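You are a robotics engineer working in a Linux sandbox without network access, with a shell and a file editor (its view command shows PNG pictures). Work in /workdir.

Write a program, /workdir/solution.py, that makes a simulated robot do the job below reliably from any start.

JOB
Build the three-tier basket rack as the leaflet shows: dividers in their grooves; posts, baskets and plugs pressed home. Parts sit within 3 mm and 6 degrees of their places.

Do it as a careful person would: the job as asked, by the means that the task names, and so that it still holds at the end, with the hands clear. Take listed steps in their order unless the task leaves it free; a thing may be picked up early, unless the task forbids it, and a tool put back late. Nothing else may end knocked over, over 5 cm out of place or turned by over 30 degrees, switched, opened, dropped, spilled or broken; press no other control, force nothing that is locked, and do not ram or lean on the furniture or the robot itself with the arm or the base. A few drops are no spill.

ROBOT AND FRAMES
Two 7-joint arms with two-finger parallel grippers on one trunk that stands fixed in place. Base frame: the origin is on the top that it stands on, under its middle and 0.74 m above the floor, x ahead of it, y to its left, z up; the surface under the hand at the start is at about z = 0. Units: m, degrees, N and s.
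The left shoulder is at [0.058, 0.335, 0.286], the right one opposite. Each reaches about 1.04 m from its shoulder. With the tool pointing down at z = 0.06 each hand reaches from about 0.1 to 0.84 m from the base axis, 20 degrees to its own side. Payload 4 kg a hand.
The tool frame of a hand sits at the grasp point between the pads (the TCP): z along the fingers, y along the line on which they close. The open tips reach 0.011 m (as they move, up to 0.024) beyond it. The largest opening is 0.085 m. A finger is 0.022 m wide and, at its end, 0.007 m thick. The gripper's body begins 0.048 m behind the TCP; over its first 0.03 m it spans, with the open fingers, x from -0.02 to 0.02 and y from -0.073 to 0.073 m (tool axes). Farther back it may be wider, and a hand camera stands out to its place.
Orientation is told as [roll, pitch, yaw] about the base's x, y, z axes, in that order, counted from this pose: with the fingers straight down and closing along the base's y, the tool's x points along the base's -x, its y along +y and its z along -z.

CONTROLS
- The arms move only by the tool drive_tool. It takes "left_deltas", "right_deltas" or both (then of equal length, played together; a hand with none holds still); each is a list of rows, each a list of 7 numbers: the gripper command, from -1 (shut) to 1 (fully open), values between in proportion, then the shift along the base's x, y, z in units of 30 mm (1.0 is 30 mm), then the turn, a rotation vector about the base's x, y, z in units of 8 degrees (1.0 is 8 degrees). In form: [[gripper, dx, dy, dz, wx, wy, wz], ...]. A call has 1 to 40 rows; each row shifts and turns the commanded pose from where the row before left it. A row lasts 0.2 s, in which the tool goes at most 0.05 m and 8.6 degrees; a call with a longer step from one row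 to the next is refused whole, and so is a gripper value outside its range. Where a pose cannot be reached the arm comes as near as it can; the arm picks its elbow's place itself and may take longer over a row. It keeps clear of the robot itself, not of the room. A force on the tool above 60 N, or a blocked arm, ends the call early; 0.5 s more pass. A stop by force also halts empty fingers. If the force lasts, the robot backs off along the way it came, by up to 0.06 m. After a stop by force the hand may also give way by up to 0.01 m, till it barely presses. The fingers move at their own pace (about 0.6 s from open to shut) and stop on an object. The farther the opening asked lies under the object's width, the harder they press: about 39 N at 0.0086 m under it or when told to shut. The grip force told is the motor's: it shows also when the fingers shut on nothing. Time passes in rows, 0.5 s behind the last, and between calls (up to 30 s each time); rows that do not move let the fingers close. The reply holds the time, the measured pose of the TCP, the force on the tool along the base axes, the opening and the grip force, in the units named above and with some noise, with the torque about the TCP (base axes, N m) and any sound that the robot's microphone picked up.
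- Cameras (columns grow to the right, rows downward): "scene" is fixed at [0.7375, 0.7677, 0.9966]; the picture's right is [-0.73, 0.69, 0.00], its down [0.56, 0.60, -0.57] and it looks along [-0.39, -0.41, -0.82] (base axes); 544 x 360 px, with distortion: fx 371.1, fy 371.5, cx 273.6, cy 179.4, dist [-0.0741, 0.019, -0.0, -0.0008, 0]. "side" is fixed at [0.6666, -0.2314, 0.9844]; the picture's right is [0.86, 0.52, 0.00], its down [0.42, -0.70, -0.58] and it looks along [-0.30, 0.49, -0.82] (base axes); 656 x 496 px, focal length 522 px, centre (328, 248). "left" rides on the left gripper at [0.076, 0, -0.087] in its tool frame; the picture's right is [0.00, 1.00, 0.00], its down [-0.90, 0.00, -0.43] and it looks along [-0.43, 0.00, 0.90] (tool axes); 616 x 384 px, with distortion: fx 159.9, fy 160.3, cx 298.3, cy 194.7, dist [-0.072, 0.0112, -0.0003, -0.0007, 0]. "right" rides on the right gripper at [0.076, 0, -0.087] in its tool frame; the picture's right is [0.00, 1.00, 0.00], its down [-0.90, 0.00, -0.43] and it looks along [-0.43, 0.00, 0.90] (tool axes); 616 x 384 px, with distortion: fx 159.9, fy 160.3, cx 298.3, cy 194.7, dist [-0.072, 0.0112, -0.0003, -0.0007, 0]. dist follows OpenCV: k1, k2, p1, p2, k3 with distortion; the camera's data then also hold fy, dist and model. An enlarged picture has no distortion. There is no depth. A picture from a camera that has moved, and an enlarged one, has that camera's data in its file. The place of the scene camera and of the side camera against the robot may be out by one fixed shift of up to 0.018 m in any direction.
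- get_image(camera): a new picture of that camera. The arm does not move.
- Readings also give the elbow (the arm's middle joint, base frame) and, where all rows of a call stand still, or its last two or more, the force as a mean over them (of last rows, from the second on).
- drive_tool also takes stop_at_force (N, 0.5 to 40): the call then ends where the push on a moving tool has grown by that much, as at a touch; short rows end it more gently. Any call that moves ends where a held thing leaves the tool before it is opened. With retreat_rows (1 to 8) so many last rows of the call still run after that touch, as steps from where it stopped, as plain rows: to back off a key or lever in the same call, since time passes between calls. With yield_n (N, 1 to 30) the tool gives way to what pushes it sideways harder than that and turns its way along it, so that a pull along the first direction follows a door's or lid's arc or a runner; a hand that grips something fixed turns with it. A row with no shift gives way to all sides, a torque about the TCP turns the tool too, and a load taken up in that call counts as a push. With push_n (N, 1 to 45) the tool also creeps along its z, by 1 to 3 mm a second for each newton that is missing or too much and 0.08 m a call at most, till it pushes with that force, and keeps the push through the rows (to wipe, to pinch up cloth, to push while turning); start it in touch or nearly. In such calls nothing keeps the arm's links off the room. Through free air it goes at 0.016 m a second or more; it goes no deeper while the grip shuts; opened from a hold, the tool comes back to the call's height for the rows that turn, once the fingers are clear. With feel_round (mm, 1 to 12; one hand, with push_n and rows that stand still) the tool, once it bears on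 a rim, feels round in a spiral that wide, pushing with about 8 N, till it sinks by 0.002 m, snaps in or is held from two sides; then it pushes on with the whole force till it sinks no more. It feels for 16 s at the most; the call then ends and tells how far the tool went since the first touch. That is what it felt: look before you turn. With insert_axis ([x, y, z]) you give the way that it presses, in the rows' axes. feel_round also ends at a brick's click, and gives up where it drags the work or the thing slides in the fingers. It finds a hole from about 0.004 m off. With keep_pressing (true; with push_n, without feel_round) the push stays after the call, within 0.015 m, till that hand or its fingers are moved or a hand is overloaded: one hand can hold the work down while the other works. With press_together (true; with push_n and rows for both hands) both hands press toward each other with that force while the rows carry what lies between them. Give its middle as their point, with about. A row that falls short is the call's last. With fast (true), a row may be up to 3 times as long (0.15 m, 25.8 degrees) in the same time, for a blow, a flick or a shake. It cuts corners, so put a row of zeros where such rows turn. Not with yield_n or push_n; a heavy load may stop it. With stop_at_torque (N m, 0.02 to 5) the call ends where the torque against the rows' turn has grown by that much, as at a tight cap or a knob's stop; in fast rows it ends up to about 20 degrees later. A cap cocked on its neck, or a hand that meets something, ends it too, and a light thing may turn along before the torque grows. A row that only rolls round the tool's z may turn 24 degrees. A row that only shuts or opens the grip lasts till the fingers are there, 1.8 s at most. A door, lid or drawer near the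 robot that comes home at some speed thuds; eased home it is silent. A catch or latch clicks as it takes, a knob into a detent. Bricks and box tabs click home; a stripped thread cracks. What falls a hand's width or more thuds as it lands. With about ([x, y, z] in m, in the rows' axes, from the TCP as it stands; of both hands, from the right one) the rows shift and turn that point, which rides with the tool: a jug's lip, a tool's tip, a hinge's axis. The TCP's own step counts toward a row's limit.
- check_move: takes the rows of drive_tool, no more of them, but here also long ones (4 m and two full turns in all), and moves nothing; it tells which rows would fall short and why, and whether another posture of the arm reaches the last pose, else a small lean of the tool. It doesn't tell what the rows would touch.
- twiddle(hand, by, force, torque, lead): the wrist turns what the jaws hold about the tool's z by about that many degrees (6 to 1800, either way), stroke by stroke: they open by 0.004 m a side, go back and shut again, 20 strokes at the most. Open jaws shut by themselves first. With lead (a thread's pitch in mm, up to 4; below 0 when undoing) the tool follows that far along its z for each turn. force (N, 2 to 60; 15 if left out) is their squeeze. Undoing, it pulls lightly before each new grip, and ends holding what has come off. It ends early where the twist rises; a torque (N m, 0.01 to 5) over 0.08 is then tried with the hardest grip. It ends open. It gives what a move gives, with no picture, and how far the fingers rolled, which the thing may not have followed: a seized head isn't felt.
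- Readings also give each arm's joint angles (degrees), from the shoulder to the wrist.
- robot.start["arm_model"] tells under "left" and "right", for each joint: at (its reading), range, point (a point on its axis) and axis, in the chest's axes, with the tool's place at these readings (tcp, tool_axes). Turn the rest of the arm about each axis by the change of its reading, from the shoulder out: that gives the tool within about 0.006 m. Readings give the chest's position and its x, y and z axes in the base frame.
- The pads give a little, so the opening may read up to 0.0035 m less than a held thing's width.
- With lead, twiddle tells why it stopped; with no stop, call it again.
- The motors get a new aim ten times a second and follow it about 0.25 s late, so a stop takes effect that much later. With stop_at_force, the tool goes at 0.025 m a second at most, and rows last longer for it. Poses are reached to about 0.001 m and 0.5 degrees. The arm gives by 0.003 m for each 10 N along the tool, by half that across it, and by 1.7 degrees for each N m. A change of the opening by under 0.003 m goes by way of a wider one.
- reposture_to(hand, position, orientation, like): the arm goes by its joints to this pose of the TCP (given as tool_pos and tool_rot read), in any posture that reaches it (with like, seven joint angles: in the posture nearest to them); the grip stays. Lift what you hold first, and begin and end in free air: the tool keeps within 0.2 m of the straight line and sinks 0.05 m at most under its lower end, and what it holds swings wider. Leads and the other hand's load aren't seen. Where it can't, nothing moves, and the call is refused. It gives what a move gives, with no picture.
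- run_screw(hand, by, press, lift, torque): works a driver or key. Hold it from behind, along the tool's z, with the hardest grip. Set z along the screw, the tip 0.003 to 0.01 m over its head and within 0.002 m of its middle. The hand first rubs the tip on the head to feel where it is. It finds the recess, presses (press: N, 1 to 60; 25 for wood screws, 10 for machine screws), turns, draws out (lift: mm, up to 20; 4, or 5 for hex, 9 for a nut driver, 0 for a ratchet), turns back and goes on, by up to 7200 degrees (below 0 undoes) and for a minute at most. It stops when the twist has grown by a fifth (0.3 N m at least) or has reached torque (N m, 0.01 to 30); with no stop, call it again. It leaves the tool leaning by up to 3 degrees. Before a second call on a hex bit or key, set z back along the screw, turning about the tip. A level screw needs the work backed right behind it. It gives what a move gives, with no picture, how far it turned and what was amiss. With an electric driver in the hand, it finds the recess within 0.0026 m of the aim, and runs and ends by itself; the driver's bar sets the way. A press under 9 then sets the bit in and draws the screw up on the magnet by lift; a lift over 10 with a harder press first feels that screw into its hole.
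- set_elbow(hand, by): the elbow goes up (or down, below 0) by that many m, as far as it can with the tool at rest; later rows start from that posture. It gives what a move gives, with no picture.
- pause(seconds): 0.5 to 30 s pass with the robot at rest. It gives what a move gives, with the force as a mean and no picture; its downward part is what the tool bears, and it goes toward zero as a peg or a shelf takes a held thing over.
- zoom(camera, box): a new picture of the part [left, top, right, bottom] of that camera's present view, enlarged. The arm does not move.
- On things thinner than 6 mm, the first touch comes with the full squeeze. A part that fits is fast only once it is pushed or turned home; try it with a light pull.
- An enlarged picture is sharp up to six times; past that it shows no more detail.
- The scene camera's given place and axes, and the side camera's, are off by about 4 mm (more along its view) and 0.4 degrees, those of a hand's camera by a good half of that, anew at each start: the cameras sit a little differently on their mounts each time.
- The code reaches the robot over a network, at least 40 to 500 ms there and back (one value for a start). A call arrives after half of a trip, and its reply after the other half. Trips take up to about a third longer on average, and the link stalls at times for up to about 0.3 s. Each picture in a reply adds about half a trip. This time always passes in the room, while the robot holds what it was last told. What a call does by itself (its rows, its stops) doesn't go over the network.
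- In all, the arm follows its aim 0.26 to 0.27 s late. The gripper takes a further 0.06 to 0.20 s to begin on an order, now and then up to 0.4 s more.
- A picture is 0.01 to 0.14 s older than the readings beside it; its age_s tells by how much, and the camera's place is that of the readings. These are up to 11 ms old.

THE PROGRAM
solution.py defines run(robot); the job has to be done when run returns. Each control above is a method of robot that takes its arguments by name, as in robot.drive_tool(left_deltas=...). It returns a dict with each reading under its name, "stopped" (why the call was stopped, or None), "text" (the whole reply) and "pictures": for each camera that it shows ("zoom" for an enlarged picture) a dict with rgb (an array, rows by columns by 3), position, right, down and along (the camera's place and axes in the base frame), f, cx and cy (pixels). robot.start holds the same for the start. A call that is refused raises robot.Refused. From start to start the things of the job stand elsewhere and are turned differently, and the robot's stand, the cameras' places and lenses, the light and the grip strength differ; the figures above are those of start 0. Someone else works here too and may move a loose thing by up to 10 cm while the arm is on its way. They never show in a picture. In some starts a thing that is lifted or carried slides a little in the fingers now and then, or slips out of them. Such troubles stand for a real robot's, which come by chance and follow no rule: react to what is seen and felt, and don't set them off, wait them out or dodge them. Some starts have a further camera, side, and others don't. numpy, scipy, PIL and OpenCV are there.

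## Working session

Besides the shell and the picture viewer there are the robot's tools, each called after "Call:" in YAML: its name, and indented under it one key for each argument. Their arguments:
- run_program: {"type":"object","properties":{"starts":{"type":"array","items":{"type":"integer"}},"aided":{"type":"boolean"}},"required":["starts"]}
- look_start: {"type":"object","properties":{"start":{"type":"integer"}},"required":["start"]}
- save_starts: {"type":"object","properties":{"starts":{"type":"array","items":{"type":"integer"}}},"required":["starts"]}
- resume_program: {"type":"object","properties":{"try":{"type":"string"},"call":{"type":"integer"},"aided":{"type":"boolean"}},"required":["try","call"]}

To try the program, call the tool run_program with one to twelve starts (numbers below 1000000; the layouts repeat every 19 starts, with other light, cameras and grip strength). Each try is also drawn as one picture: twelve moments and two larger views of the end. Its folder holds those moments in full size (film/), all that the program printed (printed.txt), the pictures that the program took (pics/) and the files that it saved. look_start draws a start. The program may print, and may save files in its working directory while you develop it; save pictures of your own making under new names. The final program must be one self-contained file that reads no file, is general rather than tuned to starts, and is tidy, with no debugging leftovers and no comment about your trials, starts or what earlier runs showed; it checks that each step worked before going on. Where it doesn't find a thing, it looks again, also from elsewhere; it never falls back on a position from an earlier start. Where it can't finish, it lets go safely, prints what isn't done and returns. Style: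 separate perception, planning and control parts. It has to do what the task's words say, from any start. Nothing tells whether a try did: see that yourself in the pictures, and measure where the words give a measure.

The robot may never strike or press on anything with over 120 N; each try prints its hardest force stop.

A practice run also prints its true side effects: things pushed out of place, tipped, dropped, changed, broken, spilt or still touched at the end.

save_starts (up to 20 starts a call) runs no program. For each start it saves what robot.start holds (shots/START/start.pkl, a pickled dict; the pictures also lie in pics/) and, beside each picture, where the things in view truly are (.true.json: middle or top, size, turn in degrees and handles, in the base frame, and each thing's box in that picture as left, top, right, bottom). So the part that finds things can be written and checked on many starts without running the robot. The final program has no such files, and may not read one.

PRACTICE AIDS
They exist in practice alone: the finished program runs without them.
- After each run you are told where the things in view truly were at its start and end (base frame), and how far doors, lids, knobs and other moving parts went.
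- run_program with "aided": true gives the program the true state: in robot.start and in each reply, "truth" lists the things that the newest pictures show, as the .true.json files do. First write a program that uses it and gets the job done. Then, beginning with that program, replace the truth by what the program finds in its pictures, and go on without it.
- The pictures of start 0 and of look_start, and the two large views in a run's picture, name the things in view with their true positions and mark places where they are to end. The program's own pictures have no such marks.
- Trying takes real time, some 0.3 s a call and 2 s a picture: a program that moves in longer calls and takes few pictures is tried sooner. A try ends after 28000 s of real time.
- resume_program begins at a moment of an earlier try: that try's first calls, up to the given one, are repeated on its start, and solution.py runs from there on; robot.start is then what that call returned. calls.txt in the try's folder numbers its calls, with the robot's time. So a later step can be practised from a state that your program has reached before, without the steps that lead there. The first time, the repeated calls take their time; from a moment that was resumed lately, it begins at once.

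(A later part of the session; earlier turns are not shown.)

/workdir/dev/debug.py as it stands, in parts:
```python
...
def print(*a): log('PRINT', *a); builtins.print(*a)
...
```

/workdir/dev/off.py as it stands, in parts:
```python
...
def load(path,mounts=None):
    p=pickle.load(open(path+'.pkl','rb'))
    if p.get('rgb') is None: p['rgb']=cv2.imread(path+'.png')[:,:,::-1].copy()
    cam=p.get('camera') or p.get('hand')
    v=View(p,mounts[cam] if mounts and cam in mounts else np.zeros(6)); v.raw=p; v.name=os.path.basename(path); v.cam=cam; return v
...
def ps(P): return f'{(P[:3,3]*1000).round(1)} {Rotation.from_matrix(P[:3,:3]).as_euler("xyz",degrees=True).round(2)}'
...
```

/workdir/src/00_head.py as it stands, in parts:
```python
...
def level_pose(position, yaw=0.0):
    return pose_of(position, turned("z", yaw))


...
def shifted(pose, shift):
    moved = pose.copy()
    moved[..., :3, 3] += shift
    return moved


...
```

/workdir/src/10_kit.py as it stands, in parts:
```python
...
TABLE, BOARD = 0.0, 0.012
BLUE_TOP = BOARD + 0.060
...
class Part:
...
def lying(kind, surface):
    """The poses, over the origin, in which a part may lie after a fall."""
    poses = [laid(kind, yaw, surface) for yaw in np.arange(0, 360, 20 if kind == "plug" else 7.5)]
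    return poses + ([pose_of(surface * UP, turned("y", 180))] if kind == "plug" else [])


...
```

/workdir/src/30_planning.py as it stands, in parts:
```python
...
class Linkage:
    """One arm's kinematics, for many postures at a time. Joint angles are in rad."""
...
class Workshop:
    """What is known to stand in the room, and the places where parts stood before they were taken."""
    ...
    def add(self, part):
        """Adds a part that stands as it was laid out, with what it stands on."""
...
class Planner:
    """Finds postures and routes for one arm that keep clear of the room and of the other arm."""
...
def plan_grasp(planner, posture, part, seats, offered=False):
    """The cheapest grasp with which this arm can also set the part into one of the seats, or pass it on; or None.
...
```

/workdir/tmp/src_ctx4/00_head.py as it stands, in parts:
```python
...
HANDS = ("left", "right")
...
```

```bash
cd /workdir && cat src/25_edges.py; cat dev/off.py dev/fake.py
```

```text
# --- Posts, plugs and dividers: found and measured by their outlines ---

def _lathe(*profile):
    angles = np.arange(36) * np.pi / 18
    return np.array([(r * np.cos(a), r * np.sin(a), z) for r, z in profile for a in angles])


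def _plate(*corners):
    return np.array([(i * x, j * 0.0012, z) for x, z in corners for i in (-1, 1) for j in (-1, 1)])


def _slot(x):
    half = ((-0.0028, 0.0086), (-0.0014, 0.0103), (0.0014, 0.0103), (0.0028, 0.0086))
    return np.array([(x + i * dx, 0, -0.031 + i * dz) for i in (1, -1) for dx, dz in half])


# Each part as convex pieces, and the marks on it: closed lines, with the sides from which they are seen.
PIECES = {
    "post": [_lathe((0.00745, 0), (0.00845, -0.002), (0.00845, -0.0933)),
             _lathe((0.00665, -0.0933), (0.00665, -0.103), (0.0054, -0.105))],
    "plug": [_lathe((0.0087, 0), (0.0101, -0.0028), (0.0101, -0.0117)),
             _lathe((0.0066, -0.0117), (0.0066, -0.0203), (0.0051, -0.023))],
    "divider": [_plate((0.0613, -0.013), (0.0572, -0.0455), (0.0545, -0.049)), _plate((0.014, 0), (0.0195, -0.013))],
}
MARKS = {
    "post": [(_lathe((0.00645, 0)), [(0, 0, 1)])],
    "plug": [],
    "divider": [(_slot(x), [(0, 1, 0), (0, -1, 0)]) for x in (np.arange(8) - 3.5) * 0.0126],
}


def outline(view, kind, pose, count, whole=False):
    """About so many points (base frame) on the edges that a part shows, each with a second one farther along its edge.
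    Unless the whole is asked for, points outside the picture or behind its screens are left out."""
    loops = []
    for piece in PIECES[kind]:
        points = transform(pose, piece)
        loops.append(points[_hull(view.project(points))])
    eye = transform(inverse(pose), view.pose[:3, 3])
    marks = [transform(pose, line) for line, faces in MARKS[kind] if (np.array(faces) @ unit(eye - line[0])).max() > 0.35]
    corners = [view.project(loop) for loop in loops + marks]
    lengths = [np.linalg.norm(np.roll(loop, -1, 0) - loop, axis=1) + 1e-9 for loop in corners]
    spacing = sum(map(np.sum, lengths)) / count
    pairs = []
    for i, (loop, length) in enumerate(zip(loops + marks, lengths)):
        ends = np.cumsum(length)
        along = np.arange(spacing / 2, ends[-1], spacing)
        k = np.searchsorted(ends, along)
        sides = (np.roll(loop, -1, 0) - loop)[k]
        spots = loop[k] + (1 - (ends[k] - along) / length[k])[:, None] * sides
        pixels = view.project(spots)
        shown = whole | view.shows(spots)
        for j in range(len(loops) if i < len(loops) else 0):
            shown &= (j == i) | ~_inside(pixels, corners[j], 1.0)
        pairs.append(np.stack([spots, spots + 0.001 * unit(sides)], 1)[shown])
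    return np.concatenate(pairs)


def in_picture(view, pairs):
    """The pixels of an outline's points, and the normals of its edges there."""
    pixels = view.project(pairs)
    return pixels[..., 0, :], unit((pixels[..., 1, :] - pixels[..., 0, :])[..., ::-1] * (1, -1))


def edge_image(view, blur):
    """For each pixel: twice the direction of its edge as a vector no longer than 1, and the edge's strength."""
    if blur not in view.edges:
        rgb = cv2.GaussianBlur(view.rgb.astype(np.float32), (0, 0), blur)
        total = rgb.sum(2, keepdims=True) + 45
        tones = np.concatenate([np.log(total), rgb @ np.float32([[4, -2], [0, 4], [-4, -2]]) / total], 2)
        gx, gy = (cv2.Sobel(tones, -1, *order, scale=blur / 8) for order in ((1, 0), (0, 1)))
        xx, yy, xy = (gx * gx).sum(2), (gy * gy).sum(2), (gx * gy).sum(2)
        floor = 0.012 ** 2 + 4 * np.median(xx + yy)
        view.edges[blur] = np.dstack([(xx - yy) / (xx + yy + floor), 2 * xy / (xx + yy + floor), np.sqrt(xx + yy)]).astype(np.float32)
    return view.edges[blur]


def _doubled(normals):
    return np.stack([normals[..., 0] ** 2 - normals[..., 1] ** 2, 2 * normals[..., 0] * normals[..., 1]], -1)


def _agreement(view, blur, pixels, normals):
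    """How well edges with these normals lie at each set of pixels: 1 at best, 0 by chance."""
    return (sample(edge_image(view, blur), pixels)[..., :2] * _doubled(normals)).sum(-1).mean(-1)


def _blur_for(view, place, length):
    """The blur (px) that evens out so many m at a place."""
    pixels = length * view.focal[0] / np.linalg.norm(place - view.pose[:3, 3])
    return float(2.0 ** np.clip(np.round(np.log2(pixels)), 0, 3))


def _nearest_edges(view, pixels, normals, reach):
    """For each pixel, how far along its normal the best edge lies, and how clear that edge is (0 to 1)."""
    steps = np.arange(-reach - 0.5, reach + 0.6, 0.5)
    found = sample(edge_image(view, 1.0), pixels[:, None] + steps[:, None] * normals[:, None])
    clear, strength = (found[..., :2] * _doubled(normals)[:, None]).sum(-1)[:, 1:-1], found[..., 2]
    before, here, after = strength[:, :-2], strength[:, 1:-1], strength[:, 2:]
    merit = np.maximum(clear, 0) * here ** 0.3 * ((here >= before) & (here > after)) / (1 + (steps[1:-1] / reach) ** 2)
    at = np.arange(len(pixels)), merit.argmax(1)
    bend = np.maximum(2 * here[at] - before[at] - after[at], 1e-9)
    return steps[1:-1][at[1]] + np.clip(0.25 * (after[at] - before[at]) / bend, -0.5, 0.5), np.where(merit[at] > 0, clear[at], 0)


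@dataclass
class Fit:
    """A pose that fits a part's outline; support is the share of the outline that was seen there."""
    pose: np.ndarray
    support: float
    merit: float


class Matcher:
    """Fits a part to views. The part may be off its guess by the doubt: shifts and turns (rad) in a frame."""

    def __init__(self, views, kind, guess, doubt, frame=None):
        self.views, self.kind, self.doubt = views, kind, np.array(doubt, float)
        self.frame = pose_of(middle_of(kind, guess)) if frame is None else frame
        self.local = inverse(self.frame) @ guess

    def _pose(self, x):
        return nudged(self.frame, x * self.doubt) @ self.local

    def _outlines(self, x, count):
        """The views that show the part at x, each with its outline there."""
        outlines = [(view, outline(view, self.kind, self._pose(x), count)) for view in self.views]
        return [(view, pairs) for view, pairs in outlines if len(pairs) > count / 4]

    def _edges(self, x, reach):
        """For the outlines at x: the gaps (px) to the pictures' edges, how clear those are, and how x changes the gaps."""
        nearby = [self._pose(x + step) @ inverse(self._pose(x)) for step in 0.01 * np.eye(6)]
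        for view, pairs in self._outlines(x, 140):
            pixels, normals = in_picture(view, pairs)
            moves = np.stack([view.project(transform(other, pairs[:, 0])) - pixels for other in nearby], 2) / 0.01
            yield *_nearest_edges(view, pixels, normals, reach), np.einsum("pkd,pk->pd", moves, normals)

    def _starts(self, count, samples):
        """Places within the doubt where the blurred edges agree best, some way apart."""
        tries = np.random.default_rng(0).uniform(-2.2, 2.2, (samples, 6)) * np.linspace(0, 1, samples)[:, None] ** 0.25
        steps = tries * self.doubt
        turns = self.frame[:3, :3] @ Rotation.from_rotvec(steps[:, 3:]).as_matrix()
        scores, shifts = -0.01 * (tries ** 2 * (self.doubt > 0)).sum(1), []
        for view, pairs in self._outlines(np.zeros(6), 70):
            moved = transform(inverse(self.frame), pairs) @ turns.transpose(0, 2, 1)[:, None]
            pixels, normals = in_picture(view, moved + transform(self.frame, steps[:, :3])[:, None, None])
            blur = _blur_for(view, self.frame[:3, 3], 0.12 * self.doubt[:3].max())
            scores = scores + _agreement(view, blur, pixels, normals) / len(self.views)
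            shifts.append(((pixels - pixels[0]) * normals[0]).sum(2) / blur)
        starts = []
        while shifts and len(starts) < count and np.isfinite(scores.max()):
            best = scores.argmax()
            starts.append(tries[best])
            scores[np.hstack([shift - shift[best] for shift in shifts]).std(1) < 1.2] = -np.inf
        return starts

    def refine(self, x=np.zeros(6), reaches=(6, 4, 2.5, 2)):
        for reach in reaches:
            rows = list(self._edges(x, reach))
            if not rows:
                return Fit(self._pose(x), 0.0, 0.0)
            gaps, clear, slopes = (np.concatenate(column) for column in zip(*rows))
            step = np.zeros(6)
            for width in (reach / 1.5, reach / 2.5, reach / 3.5, reach / 3.5):
                weights = 0.3 * clear / (1 + ((gaps - slopes @ step) / width) ** 2) ** 2
                step = np.linalg.solve((slopes.T * weights) @ slopes + np.eye(6), slopes.T @ (weights * gaps) - x)
            x = x + step
        support = float(np.mean(clear * np.exp(-0.5 * ((gaps - slopes @ step) / 0.9) ** 2)))
        return Fit(self._pose(x), support, support - 0.01 * float(x @ x))

    def best(self, starts=4, samples=4000, reaches=(6, 4, 2.5, 2)):
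        return best_of(self.refine(x, reaches) for x in [np.zeros(6)] + self._starts(starts, samples))


def best_of(fits):
    return max(fits, key=lambda fit: fit.merit)


# Points that show a part's own colour.
SKINS = {
    "post": lattice((0,), (0,), np.linspace(-0.085, -0.012, 9)),
    "plug": lattice((-0.004, 0, 0.004), (-0.004, 0, 0.004), (-0.004,)),
    "divider": np.vstack([lattice(np.linspace(-0.05, 0.05, 9), (0,), (-0.016,)), lattice((-0.008, 0, 0.008), (0,), (-0.005,))]),
}


def paleness(view):
    """1 where a pixel is white or grey, 0 where it is coloured or black."""
    rgb = cv2.GaussianBlur(view.rgb.astype(np.float32), (0, 0), 0.7)
    total = rgb.sum(2) + 20
    tint = np.hypot((rgb[..., 0] - rgb[..., 2]) / total - 0.02, 1.3 * (rgb @ np.float32([-1, 2, -1])) / total)
    return (np.clip((0.21 - tint) / 0.07, 0, 1) * np.clip((total - 70) / 50, 0, 1)).astype(np.float32)


def _edge_on(view, kind, pose):
    return kind == "divider" and abs(unit(view.pose[:3, 3] - pose[:3, 3]) @ pose[:3, 1]) < 0.2


def _looks_right(view, kind, pose, pale):
    """Whether the picture has the part's colour at the pose. A plug's top is also no darker than what is round it."""
    if _edge_on(view, kind, pose):
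        return False
    pixels = view.project(transform(pose, SKINS[kind]))[None]
    if kind == "plug" and lean_of(pose) < 35:
        light = view.rgb.sum(2, dtype=np.float32)
        around = view.project(transform(pose, _lathe((0.017, -0.006))))[None]
        if np.median(sample(light, pixels)) < 0.85 * np.median(sample(light, around)):
            return False
    return sample(pale, pixels).mean() > 0.45


def _peaks(view, kind, stances, area, pale):
    """Poses at which the outline agrees with the picture better than nearby, the best first."""
    tile, grain = 0.072, 0.003
    low, high = np.array(area[:2]), np.array(area[2:])
    counts = np.ceil((high - low) / tile).astype(int)
    size = (high - low) / counts
    spots = [np.linspace(-side / 2, side / 2, 1 + int(np.ceil(side / grain))) for side in size]
    shifts, peaks = lattice(*spots, (0,)), []
    for cell, stance in itertools.product(lattice(*map(range, counts)), stances):
        pose = shifted(stance, (*(low + (cell + 0.5) * size), 0))
        if _edge_on(view, kind, pose) or not view.sees(pose[:3, 3] + shifts[::37]).any():
            continue
        likely = np.flatnonzero(sample(pale, view.project(transform(pose, SKINS[kind]) + shifts[:, None])).mean(1) > 0.35)
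        if len(likely):
            pairs = outline(view, kind, pose, 60, whole=True)
            scores = np.zeros((len(spots[0]), len(spots[1])), np.float32)
            scores.flat[likely] = _agreement(view, _blur_for(view, pose[:3, 3], 0.0016),
                                             view.project(pairs[:, 0] + shifts[likely, None]), in_picture(view, pairs)[1])
            tops = np.flatnonzero((scores > 0.22) & (scores == cv2.dilate(scores, np.ones((5, 5), np.uint8))))
            peaks += [(scores.flat[i], shifted(pose, shifts[i])) for i in tops]
    return [pose for _, pose in sorted(peaks, key=lambda peak: -peak[0])]


def doubt_for(kind, pose):
    """How far a loose part may be from where a search puts it: shifts and turns (rad) in the base's axes."""
    if lean_of(pose) > 35:
        return (0.004, 0.004, 0.007, 0.06, 0.06, 0.15 if kind == "plug" else 0.07)
    return (0.003, 0.003, 0.0007, 0, 0, 0.06 * (kind == "divider"))


def search(view, kind, stances, area, hidden_by=(), tries=36):
    """Fits of parts in one of the stances anywhere in an area (least x and y, greatest x and y), the best first.
    Places in line with the parts of hidden_by are left out."""
    pale = paleness(view)
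    covers = [view.project(transform(part.pose, BASKET_HULL) if part.kind == "basket"
                           else corners_of(part.kind, part.pose, -0.001)) for part in hidden_by]
    covers = [cover[_hull(cover)] for cover in covers]
    tried, fits = [], []
    for pose in _peaks(view, kind, stances, area, pale):
        middle = middle_of(kind, pose)
        if (sum(np.linalg.norm(middle - other) < 0.022 for other in tried) >= (8 if lean_of(pose) > 35 else 3)
                or any(_inside(view.project(middle[None]), cover, 0.0)[0] for cover in covers)):
            continue
        tried.append(middle)
        fit = Matcher([view], kind, pose, doubt_for(kind, pose)).refine(reaches=(3 * _blur_for(view, middle, 0.0012), 5, 3, 2))
        if view.shows(transform(fit.pose, SKINS[kind])).mean() > 0.6 and _looks_right(view, kind, fit.pose, pale):
            fits.append(fit)
        if len(tried) == tries:
            break
    return distinct(kind, fits)


def distinct(kind, fits):
    """The best fit at each place, the best first."""
    kept = []
    for fit in sorted(fits, key=lambda fit: -fit.merit):
        if all(np.linalg.norm(middle_of(kind, fit.pose) - middle_of(kind, other.pose)) > 0.022 for other in kept):
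            kept.append(fit)
    return kept


def agreed_on(kind, fits):
    """The poses on which fits from several pictures agree, the surest first."""
    def weight(fit):
        return sum(other.support for other in fits if other.support > 0.4 and gap_between(fit.pose, other.pose) < 0.009)

    return [fit.pose for fit in sorted(distinct(kind, fits), key=weight, reverse=True) if weight(fit) > 0.9]


def pin_down(views, kind, pose):
    """The best fit in all views of a part that the first shows at about this pose.
    From one view neither its distance nor its lean is known, and its ends look much alike."""
    middle, length = middle_of(kind, pose), pose[:3, 0 if kind == "divider" else 2]
    ray = unit(views[0].pose[:3, 3] - middle)
    across = unit(np.cross(ray, length))
    frame = pose_of(middle + 0.012 * ray, np.column_stack([np.cross(across, ray), across, ray]))
    doubt = (0.004, 0.003, 0.013, 0.3, 0.25, 0.03) if kind == "divider" else (0.006, 0.001, 0.013, 0, 0.4, 0.02)
    rough = Matcher(views, kind, shifted(pose, 0.012 * ray), doubt, frame).best(8, 12000, (12, 8, 5, 3, 2)).pose
    guesses = [rough, rough @ pose_of((0, 0, -0.062 if kind == "divider" else -HEIGHT[kind]), turned("x", 180))]
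    if kind == "plug":
        guesses += [shifted(stance, middle_of(kind, rough) - middle_of(kind, stance)) for stance in standing(kind, 0) + lying(kind, 0)[::2]]
    swing = 0.15 if kind == "plug" else 0.06
    return best_of(Matcher(views, kind, guess, (0.003, 0.003, 0.003, swing, swing, swing)).best(3) for guess in guesses)


def looks_right_in(views, kind, pose):
    return np.mean([_looks_right(view, kind, pose, paleness(view)) for view in views]) >= 0.5


def settled(kind, pose):
    """A fitted pose, made upright if it nearly is; a lying post's or plug's with its x pointing down."""
    if lean_of(pose) < {"plug": 12, "post": 3, "divider": 3}[kind]:
        return level_pose(pose[:3, 3], yaw_of(pose))
    if kind == "divider" or abs(pose[2, 2]) > 0.97:
        return pose
    side = unit(np.cross(UP, pose[:3, 2]))
    return pose_of(pose[:3, 3], np.column_stack([np.cross(side, pose[:3, 2]), side, pose[:3, 2]]))


def find_basket(views, colour, tops):
    """The pose of a basket that a picture shows as a whole, with its top at about one of the heights, or None."""
    sightings = [sight_basket(view, colour, guess, FREE, 30)
                 for view in views for top in tops for guess in basket_outlines(view, colour, top)]
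    sightings = [sighting for sighting in sightings if sighting and rim_agrees(sighting.view, colour, sighting.pose)]
    return at_rest(max(sightings, key=lambda sighting: len(sighting.holes)).pose, tops) if sightings else None


def at_rest(pose, tops):
    """A basket's pose, made level at the nearest of the heights if it is close to that."""
    top = min(tops, key=lambda top: abs(top - pose[2, 3]))
    return level_pose((*pose[:2, 3], top), yaw_of(pose)) if lean_of(pose) < 2.5 and abs(top - pose[2, 3]) < 0.008 else pose


def fit_on_points(pose, local, points):
    """The pose shifted and turned in the level so that its local points come nearest to the points."""
    def misfit(x):
        return (transform(nudged(pose, (x[0], x[1], 0, 0, 0, x[2])), local) - points)[:, :2].ravel() * 1000

    x = least_squares(misfit, np.zeros(3), x_scale=0.001).x
    return nudged(pose, (x[0], x[1], 0, 0, 0, x[2]))


"""offline helpers"""
import glob,os,pickle,sys,time
exec(''.join(open(f).read() for f in sorted(glob.glob('/workdir/src/*.py'))))
sys.path.insert(0,'/workdir/tmp'); from mont import mont
np.set_printoptions(suppress=True,precision=4,linewidth=170)
def load(path,mounts=None):
    p=pickle.load(open(path+'.pkl','rb'))
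    if p.get('rgb') is None: p['rgb']=cv2.imread(path+'.png')[:,:,::-1].copy()
    cam=p.get('camera') or p.get('hand')
    v=View(p,mounts[cam] if mounts and cam in mounts else np.zeros(6)); v.raw=p; v.name=os.path.basename(path); v.cam=cam; return v
def draw(v,pts,col=(255,0,0),im=None,s=2,px=False):
    if im is None: im=cv2.resize(v.rgb[:,:,::-1],None,fx=s,fy=s,interpolation=cv2.INTER_CUBIC)
    for u in (pts if px else v.project(pts)).reshape(-1,2):
        if np.abs(u).max()<5000: cv2.circle(im,(int((u[0]+.5)*s),int((u[1]+.5)*s)),1,col[::-1],-1)
    return im
def ps(P): return f'{(P[:3,3]*1000).round(1)} {Rotation.from_matrix(P[:3,:3]).as_euler("xyz",degrees=True).round(2)}'
def tool(v,h=None):
    R=v.raw['readings']; h=h or v.cam; r,p,y=R[h+'_tool_rot']; return tool_pose(R[h+'_tool_pos'],y,p,r),R[h+'_grip_width']
def views(run,tags=None):
    out=[]
    for d in sorted(glob.glob('/workdir/runs/'+run)):
        mp=[f for f in (d+'/mounts2.pk',d+'/mounts.pk') if os.path.exists(f)]; M=pickle.load(open(mp[0],'rb')) if mp else None
        for f in sorted(glob.glob(d+'/c*.pkl')):
            if tags and pickle.load(open(f,'rb'))['tag'] not in tags: continue
            v=load(f[:-4],M); v.path=f[:-4]; v.tag=v.raw['tag']; v.run=d.split('start')[-1]; v.truth=v.raw['readings'].get('truth') or []
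            for h in HANDS:
                T,w=tool(v,h)
                for c in hand_screens(w):
                    if h==v.cam: v.hide(transform(T,c))
            out.append(v)
    return out
def tpose(t):
    k=[k for k in HEIGHT if k in t['name']][0]; return level_pose(np.array(t['centre'])+(0,0,HEIGHT[k]/2),t['yaw']-90*(k=='divider'))
def show(v,kind,P,im=None,col=(255,0,0),s=2,n=200): return draw(v,outline(v,kind,P,n)[:,0],col,im,s)
def cropto(v,im,pts,s=2,size=(380,380),label=''):
    u=v.project(pts)*s; c=(u.min(0)+u.max(0))/2; h=max(np.ptp(u,axis=0).max()*0.6,40)
    A=np.array([[size[0]/2/h,0,size[0]/2-c[0]*size[0]/2/h],[0,size[0]/2/h,size[1]/2-c[1]*size[0]/2/h]]); o=cv2.warpAffine(im,A,size); cv2.putText(o,label,(4,14),0,0.45,(0,0,255),1); return o
def sheet(ims,cols=4):
    ims=list(ims)
    while len(ims)%cols: ims.append(ims[0]*0)
    cv2.imwrite('/workdir/tmp/m.png',np.vstack([np.hstack(ims[i:i+cols]) for i in range(0,len(ims),cols)]))
"""dry run of the job with an ideal robot and given perception: python dev/fake.py 0,1,2"""
import sys,os,pickle,numpy as np,time,glob,json
os.makedirs('/workdir/tmp/fake',exist_ok=True); os.chdir('/workdir/tmp/fake')
SRC=''.join(open(f).read() for f in sorted(glob.glob('/workdir/src/*.py')))
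exec(SRC)
class Fake:
    class Refused(Exception): pass
    def __init__(s,n):
        s.start=pickle.load(open(f'/workdir/shots/{n}/start.pkl','rb')); s.r=dict(s.start); s.r['text']=''; s.L={h:Linkage(s.start,h) for h in HANDS}
        s.q={h:np.radians(s.start[h+'_joint angles']) for h in HANDS}; s.width={h:0 for h in HANDS}; s.far=0; s.high=0; s.pics=0
    def out(s,h):
        P=s.L[h].forward(s.q[h])[0][0]
        s.r[h+'_tool_pos']=P[:3,3].round(4).tolist(); s.r[h+'_tool_rot']=Rotation.from_matrix(P[:3,:3]@FINGERS_DOWN).as_euler('xyz',degrees=True).round(1).tolist(); s.r[h+'_joint angles']=np.degrees(s.q[h]).round(1).tolist()
        if B and B[0].loaded_arm: s.far=max(s.far,P[0,3]); s.high=max(s.high,P[2,3])
        return dict(s.r,pictures={})
    def reposture_to(s,hand,position,orientation,like):
        s.r['text']=''; s.r['stopped']=None; s.r['t']+=0.8+0.052*np.abs(np.array(like)-np.degrees(s.q[hand])).max(); s.q[hand]=np.radians(like); return s.out(hand)
    def drive_tool(s,left_deltas=None,right_deltas=None,**kw):
        h='left' if left_deltas else 'right'; rows=np.array(left_deltas or right_deltas); P=s.L[h].forward(s.q[h])[0][0]
        d=rows[:,1:4].sum(0)*0.03; s.r['stopped']=None; arm=B[0].station.arms[h]
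        if kw.get('stop_at_force') in (3,4) and d[2]<0: d[2]+=0.008 if kw['stop_at_force']==4 else 0.004; s.r['stopped']='force'
        if kw.get('stop_at_force')==2.5: d*=0.75
        P[:3,3]+=d; s.q[h]=s.L[h].solve(P,near=s.q[h])[0][0]; s.r['t']+=0.2*len(rows)+0.7
        s.r['text']='heard: snap' if 'push_n' in kw else ''
        s.r[h+'_grip_width']=max(s.width[h],float(np.interp(rows[-1,0],Arm.COMMANDS,Arm.OPENINGS)))
        if rows[-1,0]>-1 and s.held.get(h): s.width[h]=0
        s.held[h]=rows[-1,0]==-1 and s.width[h]>0
        return s.out(h)
    held={}
    def zoom(s,camera,box):
        s.pics+=1; p=dict(s.start['pictures'][camera]); p['rgb']=p['rgb']*0; return dict(s.r,pictures={'zoom':p})
B=[]
def truth(n):
    T={}
    for f in glob.glob(f'/workdir/shots/{n}/pics/*.true.json'):
        j=json.load(open(f))
        for t in (j if isinstance(j,list) else next(v for v in j.values() if isinstance(v,list))): T[t['name'],tuple(t['centre'])]=t
    return list(T.values())
def setup(n,R,plugs):
    T=truth(n); dx=0.05*(n==12)
    def tp(t):
        k=[k for k in HEIGHT if k in t['name']][0]; return level_pose(np.array(t['centre'])+(0,0,HEIGHT[k]/2),t['yaw']-90*(k=='divider'))
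    def nb(s,colour,views):
        t=[t for t in T if colour in t['name']]
        if colour=='blue': s.workshop.add(Part('basket',s._calibrate(level_pose((0.218+dx,0.3,BLUE_TOP),90)),'blue',True))
        else: s.workshop.add(Part('basket',tp(t[0]) if t else level_pose((0.218+dx,0.62,0.06),90),colour))
    def note(s,kind,fits):
        P={'post':[level_pose((x+dx,y,0.1195)) for x in (.35,.415) for y in (-.105,-.059,-.013,.033)],'divider':[level_pose((.385+dx,y,.061)) for y in (.55,.595,.64,.685)],
           'plug':([tp(t) for t in T if 'plug' in t['name']]+[level_pose(p) for p in plugs])[:4]}[kind]
        rng=np.random.default_rng(n)
        for i,p in enumerate(P):
            s.workshop.add(Part(kind,p))
            if FALL and i%2==0:
                while True:
                    q=shifted(lying(kind,BOARD)[-rng.integers(1,18)*(1 if kind=='plug' else 2) if i else -1],(rng.uniform(.12,.46),rng.uniform(-.1,.6),0))
                    if len(s.workshop.near(middle_of(kind,q),0.03 if kind=='plug' else 0.06))==1: break
                [x for x in s.workshop.parts if x.kind==kind][-1].pose=q
    globals()['search']=lambda *a,**k: []
    Scout.inspect=lambda s,kind,c,seat: seat
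    def fd(s,kind,c,place,seats): print('FIND',kind); return None
    Scout.find=fd
    Scout._note_basket=nb; Scout._note=note
    Scout.confirm=lambda s,h,p: True
    Scout.measure_basket=lambda *a,**k: None
    Scout.measure_load=lambda *a,**k: None
    def cal(s,pose):
        for hand in HANDS:
            s.station.use(hand)
            for wrist, distance, slant in ((-100, 0.20, 10), (-30, 0.27, 45), (35, 0.32, 8), (100, 0.22, 30)):
                if not s.station.look(hand, transform(pose, BASKET_HULL), distance, slant, wrist=wrist): print('no calib look',hand,wrist)
        return pose
    Scout._calibrate=cal
    Matcher.best=lambda s,*a: Fit(s._pose(np.zeros(6)),1,1)
    Builder.__init__=lambda s,r,o=INIT: (o(s,r),B.insert(0,s))[0]
    def cg(s,*a,o=CG,**k):
        t=time.time(); r=o(s,*a,**k); pass
        if V: print(f"t={R.r['t']:.0f} {r[1].part.name} {r[1].part.pose[:3,3].round(3)} {r[0]} hold {r[1].hold.cost:.2f} cost {r[1].cost:.2f} ({time.time()-t:.1f}s) far {R.far:.2f} high {R.high:.2f}"); R.far=R.high=0
        R.costs.append(f'{r[0][0]}{r[1].cost:.1f}'); return r
    Builder.choose_grasp=cg
    def gr(s,arm,grasp,o=GR):
        R.width[arm.hand]=grasp.hold.width; return o(s,arm,grasp)
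    Builder.grip=gr
    def pr(s,*a,o=PR,**k): o(s,*a,**k); return 0
    Builder.press=pr
INIT,CG,PR,GR=Builder.__init__,Builder.choose_grasp,Builder.press,Builder.grip
FALL=os.environ.get('FALL')
if __name__=='__main__':
  V=len(sys.argv)>2
  for n in eval(f'[{sys.argv[1]}]'):
    R=Fake(n); R.costs=[]; B.clear(); setup(n,R,[(0.171,0.147,0.035),(0.488,-0.151,0.023),(0.323,0.308,0.035),(0.49,0.437,0.023)])
    t=time.time(); run(R); print(n,' '.join(R.costs),f"sim {R.r['t']:.0f} wall {time.time()-t:.0f} pics {R.pics} far {R.far:.2f}")
```

```bash
cd /workdir && cat > tmp/t1.py <<'E'
exec(open('/workdir/dev/off.py').read())
st=pickle.load(open('/workdir/shots/0/start.pkl','rb'))
W=Workshop(); W.add(Part('basket',level_pose((0.218,0.3,BLUE_TOP),90),'blue',True))
for P in (lying('plug',BOARD)[-1],lying('plug',BOARD)[3]):
  for xy in ((0.4,0.3),(0.2,0.1),(0.35,0.45)):
    part=Part('plug',shifted(P,(*xy,0))); W.parts.append(part)
    for h in HANDS:
        pl=Planner(Linkage(st,h),W)
        g=plan_grasp(pl,np.radians(st[h+'_joint angles']),part,[level_pose((0.284,0.41,0.29))])
        print(xy,h,g and (g.cost,ps(g.pose)))
    W.parts.pop()
E
OMP_NUM_THREADS=1 python tmp/t1.py
```

```text
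(0.4, 0.3) left (np.float64(2.271923516761434), '[400.  300.   51.5] [180.   0. 150.]')
(0.4, 0.3) right None
(0.2, 0.1) left (np.float64(4.152787656064015), '[200.  100.   51.5] [180.   0.  75.]')
(0.2, 0.1) right (np.float64(2.1452969830014528), '[200.  100.   51.5] [180.   0. 180.]')
(0.35, 0.45) left (np.float64(2.3430420435748642), '[350.  450.   51.5] [180.   0. 180.]')
(0.35, 0.45) right None
(0.4, 0.3) left (np.float64(2.4244215329041654), '[392.8 287.4  37.2] [180.   0.  60.]')
(0.4, 0.3) right (np.float64(2.753969764325847), '[392.8 287.4  37.2] [180.   0.  60.]')
(0.2, 0.1) left (np.float64(3.60971588607836), '[192.8  87.4  37.2] [180.   0.  60.]')
(0.2, 0.1) right (np.float64(2.7465764345208985), '[192.8  87.4  37.2] [180.   0.  60.]')
(0.35, 0.45) left (np.float64(2.8594826560430224), '[342.7 437.4  37.2] [180.   0.  60.]')
(0.35, 0.45) right None
```

```bash
cd /workdir && dev/build /dev/null
```

```text
2243 solution.py
```

Call:
run_program:
  starts: [3]
  aided: true

```text
start 3: the program ran to its end; ended at 1094 s after 458 calls; force stops 0; side effects: none; picture: runs/015_start3/film.png
truly, at the start (base frame, m): grey divider middle [0.385, 0.55, 0.037], turned 90.0 degrees; grey divider middle [0.385, 0.595, 0.037], turned 90.0 degrees; grey divider middle [0.385, 0.64, 0.037], turned 90.0 degrees; grey divider middle [0.385, 0.685, 0.037], turned 90.0 degrees; pink basket middle [0.218, -0.005, 0.036], turned 90.0 degrees; yellow basket middle [0.218, 0.605, 0.036], turned 90.0 degrees; short post middle [0.415, -0.105, 0.067], turned 90.0 degrees; short post middle [0.415, -0.059, 0.067], turned 90.0 degrees; short post middle [0.415, -0.013, 0.067], turned 90.0 degrees; short post middle [0.415, 0.033, 0.067],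 turned 90.0 degrees; short post middle [0.35, -0.105, 0.067], turned 90.0 degrees; short post middle [0.35, -0.059, 0.067], turned 90.0 degrees; short post middle [0.35, -0.013, 0.067], turned 90.0 degrees; short post middle [0.35, 0.033, 0.067], turned 90.0 degrees; domed plug middle [0.411, 0.44, 0.024], turned -37.0 degrees; domed plug middle [0.459, 0.082, 0.024], turned 163.0 degrees
truly, at the end (base frame, m): grey divider middle [0.22, 0.3, 0.157], turned 90.0 degrees; grey divider middle [0.219, 0.259, 0.052], turned 90.0 degrees; grey divider middle [0.22, 0.34, 0.052], turned 90.0 degrees; grey divider middle [0.218, 0.3, 0.262], turned 90.0 degrees; pink basket middle [0.219, 0.3, 0.153], turned 90.0 degrees; yellow basket middle [0.219, 0.3, 0.258], turned 90.0 degrees; short post middle [0.153, 0.41, 0.218], turned 168.0 degrees; short post middle [0.284, 0.41, 0.218], turned 90.0 degrees; short post middle [0.285, 0.19, 0.218], turned 135.0 degrees; short post middle [0.153, 0.19, 0.218], turned 135.0 degrees; short post middle [0.153, 0.41, 0.113], turned -58.0 degrees; short post middle [0.153, 0.19, 0.113], turned 135.0 degrees; short post middle [0.284, 0.19, 0.113], turned 135.0 degrees; short post middle [0.285, 0.41, 0.113], turned 135.0 degrees; domed plug middle [0.285, 0.19, 0.283], turned -97.0 degrees; domed plug middle [0.152, 0.41, 0.283], turned -92.0 degrees
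divider on the blue basket: the divider is not where it was seen
post on the blue basket: the post slipped from the fingers
post on the blue basket: the right hand cannot reach a place with the post
post on the blue basket: the right hand cannot reach a place with the post
post on the pink basket: the post did not go in
The rack is built.
```

View /workdir/runs/015_start3/film.png

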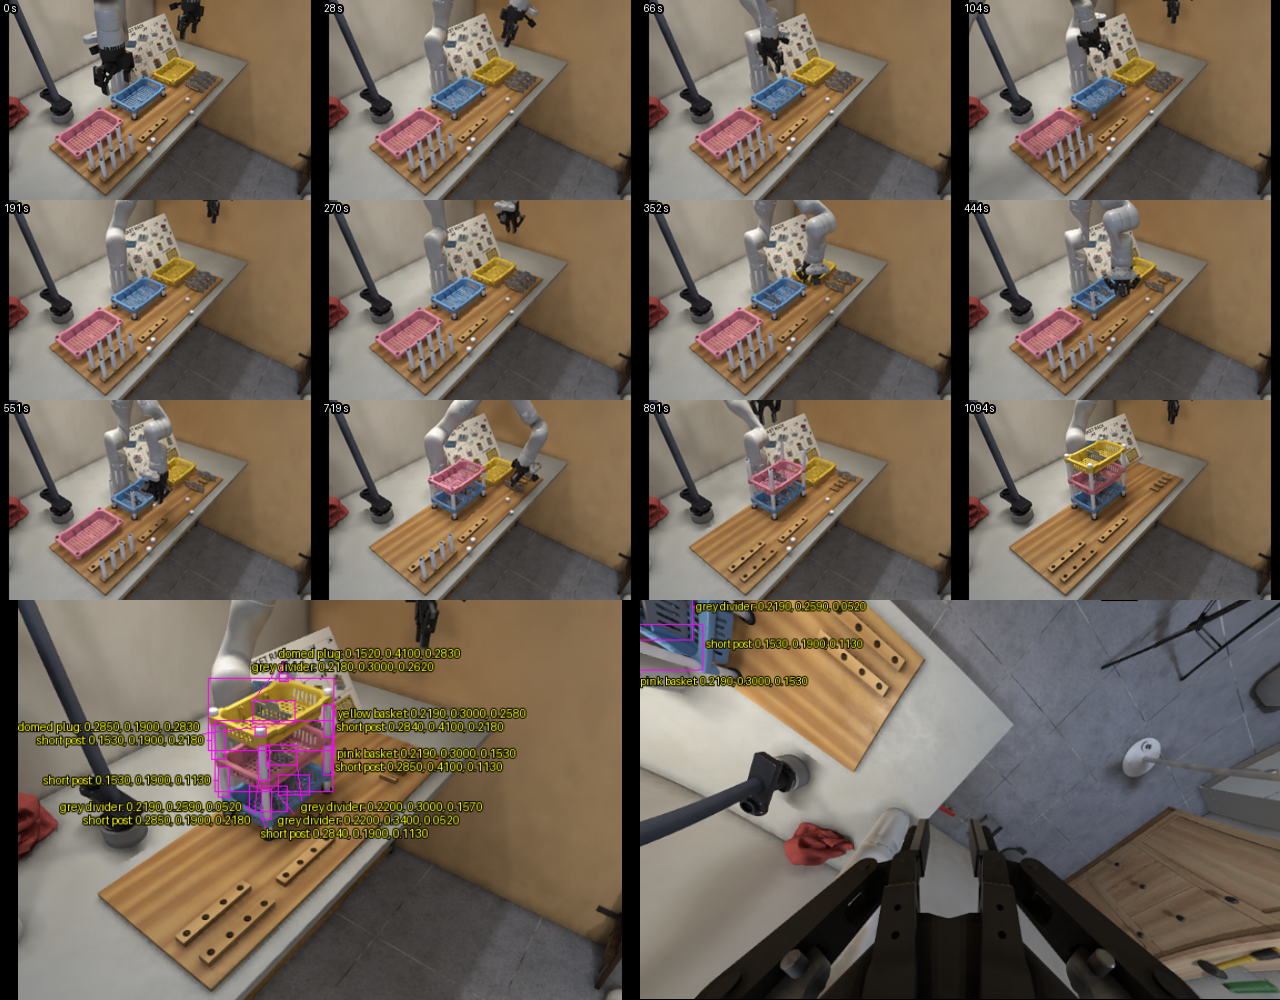

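```bash
cd /workdir; grep -v "repos err\|drive g=\|TRUE" runs/015_start3/log.txt | cut -c1-230 | head -150
```

```text
#3 zoom right _sweep
#5 zoom right _sweep
#9 zoom left _sweep
#11 zoom left _sweep
#14 zoom right _sweep
#16 zoom right _sweep
#20 zoom left _sweep
#22 zoom left _sweep
#24 zoom left _calibrate
#27 zoom left _calibrate
#29 zoom left _calibrate
#31 zoom left _calibrate
#36 zoom right _calibrate
#38 zoom right _calibrate
#40 zoom right _calibrate
#42 zoom right _calibrate
  @_calibrate [218.8 299.2  72.2] [-0.  -0.  90.1] [array([ 0.16,  1.53,  1.05, -0.06,  0.1 , -0.11]), array([-0.36,  0.32,  1.72,  0.17,  0.3 , -0.12])] (4.5s)
  @search post 0.82@[414, -14, 67] 0.80@[414, 32, 67] 0.80@[414, -106, 67] 0.77@[349, -106, 67] 0.77@[414, -60, 67] 0.75@[349, -60, 67] 0.72@[349, -14, 67] 0.72@[349, 32, 67] (1.1s)
  @search post 0.72@[349, 31, 67] 0.66@[415, 32, 67] 0.62@[349, -19, 67] 0.46@[416, -14, 67] 0.42@[415, -106, 67] 0.36@[444, 154, 67] 0.35@[457, 118, 67] 0.34@[450, 1, 67] 0.34@[416, -58, 67] 0.30@[450, 34, 67] (1.2s)
  @search post 0.42@[467, 413, 67] 0.39@[422, 454, 67] (1.4s)
  @search post 0.38@[468, 485, 67] 0.35@[124, 788, 67] (1.2s)
  @search post 0.78@[349, -105, 67] 0.77@[348, 39, 67] 0.73@[414, -105, 67] 0.66@[349, -59, 67] 0.64@[349, -13, 67] 0.56@[415, 30, 67] 0.52@[414, -60, 67] 0.41@[415, -16, 67] 0.39@[410, 85, 67] 0.34@[373, -115, 67] (1.2s)
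  @search post 0.82@[415, -60, 67] 0.81@[415, 32, 67] 0.78@[350, -60, 67] 0.77@[415, -14, 67] 0.75@[416, -105, 67] 0.74@[350, -14, 67] 0.69@[349, 32, 67] 0.67@[351, -105, 67] 0.37@[466, 279, 67] 0.32@[444, 97, 67] (1.3s)
  @search post 0.37@[466, 350, 67] 0.30@[421, 398, 67] (1.3s)
  @search post 0.34@[103, 535, 67] 0.33@[421, 464, 67] (1.0s)
  @search divider 0.41@[376, -151, 37] 0.40@[343, -152, 37] 0.39@[310, -152, 37] 0.39@[405, -151, 37] 0.39@[211, -151, 36] 0.38@[277, -139, 37] 0.36@[317, 7, 36] 0.36@[373, -23, 37] 0.35@[318, -56, 37] 0.32@[373, -55, 37] (6.4s)
  @search divider  (9.3s)
  @search divider 0.70@[385, 595, 37] 0.47@[385, 640, 37] 0.33@[409, 591, 36] (8.5s)
  @search divider 0.61@[384, 643, 36] 0.56@[391, 688, 37] 0.54@[386, 549, 36] 0.49@[386, 594, 37] 0.32@[379, 617, 37] 0.31@[411, 550, 36] 0.30@[429, 688, 37] 0.30@[403, 655, 37] (4.9s)
  @search divider 0.41@[310, -153, 37] 0.35@[343, -166, 36] 0.31@[394, -165, 37] (7.2s)
  @search divider 0.37@[373, -5, 37] 0.35@[211, -152, 37] 0.31@[373, 28, 37] (8.6s)
  @search divider 0.61@[385, 551, 36] 0.55@[385, 596, 36] 0.53@[384, 641, 36] 0.35@[410, 551, 36] (10.0s)
  @search divider 0.71@[386, 640, 36] 0.40@[390, 685, 37] 0.35@[409, 636, 37] (7.2s)
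  @search plug 0.45@[403, 108, 24] 0.35@[339, -138, 12] 0.33@[316, -103, 11] 0.33@[315, -45, 12] (1.8s)
  @search plug 0.87@[442, 124, 11] 0.76@[459, 77, 11] 0.36@[450, -118, 23] (1.6s)
  @search plug 0.77@[410, 437, 11] 0.68@[443, 116, 11] 0.63@[473, 382, 11] 0.38@[96, 466, 23] 0.34@[399, 148, 24] 0.31@[399, 197, 24] (1.8s)
  @search plug 0.56@[412, 440, 23] 0.52@[474, 384, 11] 0.39@[93, 690, 23] 0.35@[92, 790, 11] 0.33@[322, 694, 24] 0.32@[427, 667, 24] 0.32@[507, 576, 24] (1.6s)
  @search plug 0.80@[441, 126, 24] 0.64@[458, 93, 11] 0.38@[357, -82, 24] 0.34@[356, -29, 12] 0.31@[507, -151, 11] (1.7s)
  @search plug 0.92@[442, 128, 24] 0.82@[459, 84, 11] 0.60@[471, 380, 11] 0.34@[315, 22, 11] (1.7s)
  @search plug 0.94@[411, 440, 24] 0.84@[472, 381, 11] 0.31@[80, 357, 23] 0.31@[508, 522, 11] (1.9s)
  @search plug 0.63@[411, 436, 12] 0.35@[89, 471, 12] 0.31@[509, 705, 12] 0.31@[391, 690, 23] (1.5s)
#45 zoom right _sweep
#47 zoom right _sweep
#51 zoom left _sweep
#53 zoom left _sweep
  @search divider 0.47@[376, -29, 36] 0.47@[376, -64, 36] 0.42@[376, -91, 36] 0.40@[357, 4, 37] (6.6s)
  @search divider 0.44@[409, 184, 37] 0.42@[409, 157, 36] 0.41@[358, -37, 36] 0.39@[359, -82, 36] 0.38@[382, 205, 37] 0.38@[382, 178, 37] 0.37@[382, 154, 37] (7.6s)
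  @search divider  (8.5s)
  @search divider 0.57@[226, 738, 36] 0.42@[283, 750, 37] 0.42@[379, 750, 37] 0.42@[340, 750, 37] 0.41@[403, 750, 37] 0.41@[316, 750, 37] 0.40@[259, 750, 37] 0.36@[388, 535, 36] 0.34@[405, 558, 37] 0.33@[385, 586, 36] (7.9s)
#56 zoom right _sweep
#58 zoom right _sweep
#62 zoom left _sweep
#64 zoom left _sweep
#67 zoom right _sweep
#69 zoom right _sweep
#73 zoom left _sweep
#75 zoom left _sweep
  @search divider 0.47@[496, -290, 37] 0.43@[461, -58, 37] 0.42@[496, -263, 37] 0.40@[461, -85, 37] 0.35@[495, -222, 37] (4.8s)
  @search divider 0.43@[461, 214, 37] 0.39@[461, 184, 37] 0.38@[461, 157, 36] 0.31@[461, 124, 37] (4.1s)
  @search divider 0.54@[497, 227, 36] 0.46@[462, 247, 37] 0.43@[462, 481, 36] 0.39@[462, 320, 36] 0.39@[497, 289, 36] 0.38@[462, 352, 36] 0.37@[214, 470, 36] 0.36@[462, 292, 37] 0.35@[448, 460, 37] 0.33@[448, 427, 37] (5.1s)
  @search divider 0.53@[497, 496, 36] 0.44@[386, 687, 36] 0.40@[349, 748, 37] 0.40@[462, 692, 37] 0.39@[462, 653, 36] 0.38@[462, 624, 36] 0.37@[462, 594, 37] 0.37@[211, 761, 37] 0.36@[462, 549, 37] 0.33@[328, 758, 36] (5.2s)
  @search divider 0.58@[494, 7, 36] 0.56@[494, -17, 36] 0.51@[494, -46, 37] 0.41@[460, -40, 37] (4.7s)
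  @search divider 0.56@[494, 264, 36] 0.46@[460, 253, 37] 0.44@[494, 211, 37] 0.43@[461, 19, 37] 0.40@[460, 229, 37] 0.37@[460, 199, 37] 0.35@[460, 157, 36] 0.32@[461, 49, 37] (4.7s)
  @search divider 0.48@[496, 541, 37] 0.46@[461, 523, 36] 0.43@[462, 286, 36] 0.40@[461, 442, 37] 0.39@[462, 325, 36] 0.38@[462, 415, 37] 0.38@[462, 388, 36] 0.37@[461, 475, 37] (4.8s)
  @search divider 0.54@[386, 685, 36] 0.41@[462, 564, 37] 0.40@[462, 603, 36] 0.40@[462, 632, 36] (4.7s)
  @survey 
    blue basket [218.8 299.2  72.2] [-0.  -0.  90.1]
    pink basket [220.5  -6.2  60. ] [ 0.   0.  90.2]
    yellow basket [219.7 603.5  60. ] [ 0.   0.  90.2]
    post [347.5  38.7 119.5] [0. 0. 0.]
    post [414.8  32.2 119.5] [0. 0. 0.]
    post [349.6 -14.2 119.5] [0. 0. 0.]
    post [ 414.5 -106.3  119.5] [0. 0. 0.]
    post [414.  -14.  119.4] [0. 0. 0.]
    post [ 349.  -105.1  119.5] [0. 0. 0.]
    post [349.9 -60.2 119.5] [0. 0. 0.]
    post [415.2 -59.9 119.5] [0. 0. 0.]
    divider [385.6 640.4  61. ] [ 0.  0. -0.]
    divider [385.2 594.7  61. ] [0.  0.  0.1]
    divider [384.7 551.   60.9] [ 0.  0. -0.]
    plug [472.1 381.4  23. ] [0. 0. 0.]
    plug [441.9 127.9  35. ] [0. 0. 0.]
    plug [459.1  83.8  23. ] [0. 0. 0.]
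    plug [411.2 439.6  35. ] [0. 0. 0.]
    divider [390.7 687.8  61. ] [ 0.   0.  -0.1] (170.9s)
  @choose_grasp ===== divider [0.3852 0.5947 0.061 ] left hold 1.00 passing=False cost 3.16 (1.4s)
#78 zoom left confirm
  @search divider 0.48@[385, 595, 37] (1.0s)
  @confirm False [385.2 594.7  61. ] [0.  0.  0.1] (1.0s)
PRINT divider on the blue basket: the divider is not where it was seen
#80 zoom left _shots
  @search divider 0.54@[385, 597, 37] 0.37@[353, 578, 24] 0.38@[406, 753, 24] (16.2s)
#82 zoom left _examine
#84 zoom left _examine
#86 zoom left _examine
  @pin_down divider 0.45 [384.9 594.   62.2] [ 0.2 -1.1  0.3] mid [385.3 594.1  37.7] lean 1 from [385. 597.  37.] lean 0 (4.7s)
  @find divider [384.9 594.   62.2] [0.  0.  0.3] (21.8s)
  @choose_grasp ===== divider [0.3849 0.594  0.0622] left hold 1.00 passing=False cost 2.92 (1.9s)
#94 zoom left bring
  @sight_basket blue 100 [218.4 299.3  72.3] [-0.1 -0.  90.1] d=[0.1 0.4 0. ] [-0.  -0.  -0.1] (0.1s)
  @bring seat [218.4 259.3  76.2] [  -0.     0.1 -179.9] (0.6s)
  @entered divider True touch [0.7 0.8 0.6] then [0.7 0.8 0.6]
#100 zoom left inspect
  @best divider 0.38 [219.8 260.2  76.7] [   0.2    0.1 -179.6] d=[-1.4 -0.9  0.5] [0.3 0.1 0.3] foot=[1.4 0.7 0.5] (0.3s)
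  @inspect divider off [1.8 0.6] (0.5s)
  @choose_grasp ===== divider [0.3856 0.6404 0.061 ] left hold 1.00 passing=False cost 2.88 (1.1s)
#103 zoom left confirm
  @search divider 0.48@[385, 640, 37] (0.5s)
  @confirm True [384.6 640.   61. ] [0. 0. 0.] (0.6s)
#110 zoom left bring
  @sight_basket blue 77 [218.4 299.7  72.2] [-0.1 -0.  90.2] d=[ 0.4 -0.  -0. ] [-0.   0.   0.1] (0.1s)
  @bring seat [218.2 339.7  76.3] [  -0.     0.1 -179.8] (0.5s)
  @entered divider True touch [-1.1 -0.2 -0.3] then [-1.1 -0.2 -0.3]
#116 zoom left inspect
  @best divider 0.41 [218.3 339.8  76. ] [   0.3   -0.2 -179.7] d=[-0.1 -0.1 -0.3] [ 0.3 -0.3  0.1] foot=[-0.2 -0.2 -0.3] (0.3s)
  @inspect divider off [0.3 0.6] (0.5s)
  @choose_grasp ===== post [ 0.3496 -0.0142  0.1195] left hold 0.16 passing=False cost 1.36 (0.9s)
#119 zoom left confirm
  @search post 0.81@[351, -13, 67] (0.2s)
  @confirm True [351.5 -12.8 119.7] [0. 0. 0.] (0.2s)
#127 zoom left measure_load
  @best post 0.57 [284.7 190.  236.8] [ -0.2   0.6 120.2] d=[-0.  -0.4  0. ] [-0.1  0.5  0. ] foot=[ 0.9 -0.5  0. ] (0.2s)
#128 zoom left bring
  @sight_basket blue 24 [218.2 299.2  72.3] [-0.1 -0.  90.2] d=[-0.5  0.1  0. ] [ 0. -0. -0.] (0.1s)
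  @bring seat [284.5 189.4 165.3] [ -0.1   0.  120.2] (0.9s)
      >> heard: snap
  @entered post True touch [0.2 0.2 5.8] then [ 0.8 -0.3 -0.2]
  @choose_grasp ===== post [0.3475 0.0387 0.1195] left hold 0.16 passing=False cost 1.50 (0.9s)
#135 zoom left confirm
  @search post 0.85@[350, 33, 67] (0.1s)
  @confirm True [350.3  33.1 119.4] [0. 0. 0.] (0.2s)
#143 zoom left measure_load
  @best post 0.40 [283.3 408.6 237.6] [  -0.1    0.2 -179.4] d=[-0.3  0.4  0.2] [ 0.1 -0.2 -0. ] foot=[-0.2 -0.5  0.2] (0.2s)
#144 zoom left bring
  @sight_basket blue 68 [219.8 298.6  72.3] [-0.1  0.  90.2] d=[-0.5 -1.6  0. ] [-0.   0.1  0. ] (0.1s)
  @bring seat [285.2 409.  165.4] [   0.     0.1 -179.8] (0.9s)
      >> heard: snap
  @entered post True touch [0.4 0.8 5.5] then [ 1.5  0.7 -0.4]
  @choose_grasp ===== post [ 0.3499 -0.0602  0.1195] left hold 0.48 passing=False cost 2.24 (2.2s)
#152 zoom left confirm
  @search post 0.76@[351, -59, 67] (0.2s)
  @confirm True [351.4 -58.9 119.6] [0. 0. 0.] (0.2s)
#158 zoom left measure_load
  @best post 0.80 [154.5 188.5 237.8] [ -0.3   0.7 120. ] d=[-0.4 -0.5  0.7] [-0.1  0.6  0. ] foot=[ 1.3 -1.   0.7] (0.3s)
#159 zoom left bring
  @sight_basket blue 59 [219.8 299.3  72.3] [-0.1  0.  90. ] d=[ 0.7 -0.  -0. ] [-0.   0.  -0.2] (0.2s)
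  @bring seat [153.6 189.4 165.2] [ -0.1   0.1 120. ] (0.7s)
      >> heard: snap
  @entered post True touch [-0.1  0.1  6.8] then [0.5 0.2 0.1]
  @choose_grasp ===== post [ 0.349  -0.1051  0.1195] left hold 1.04 passing=False cost 2.74 (3.9s)
```

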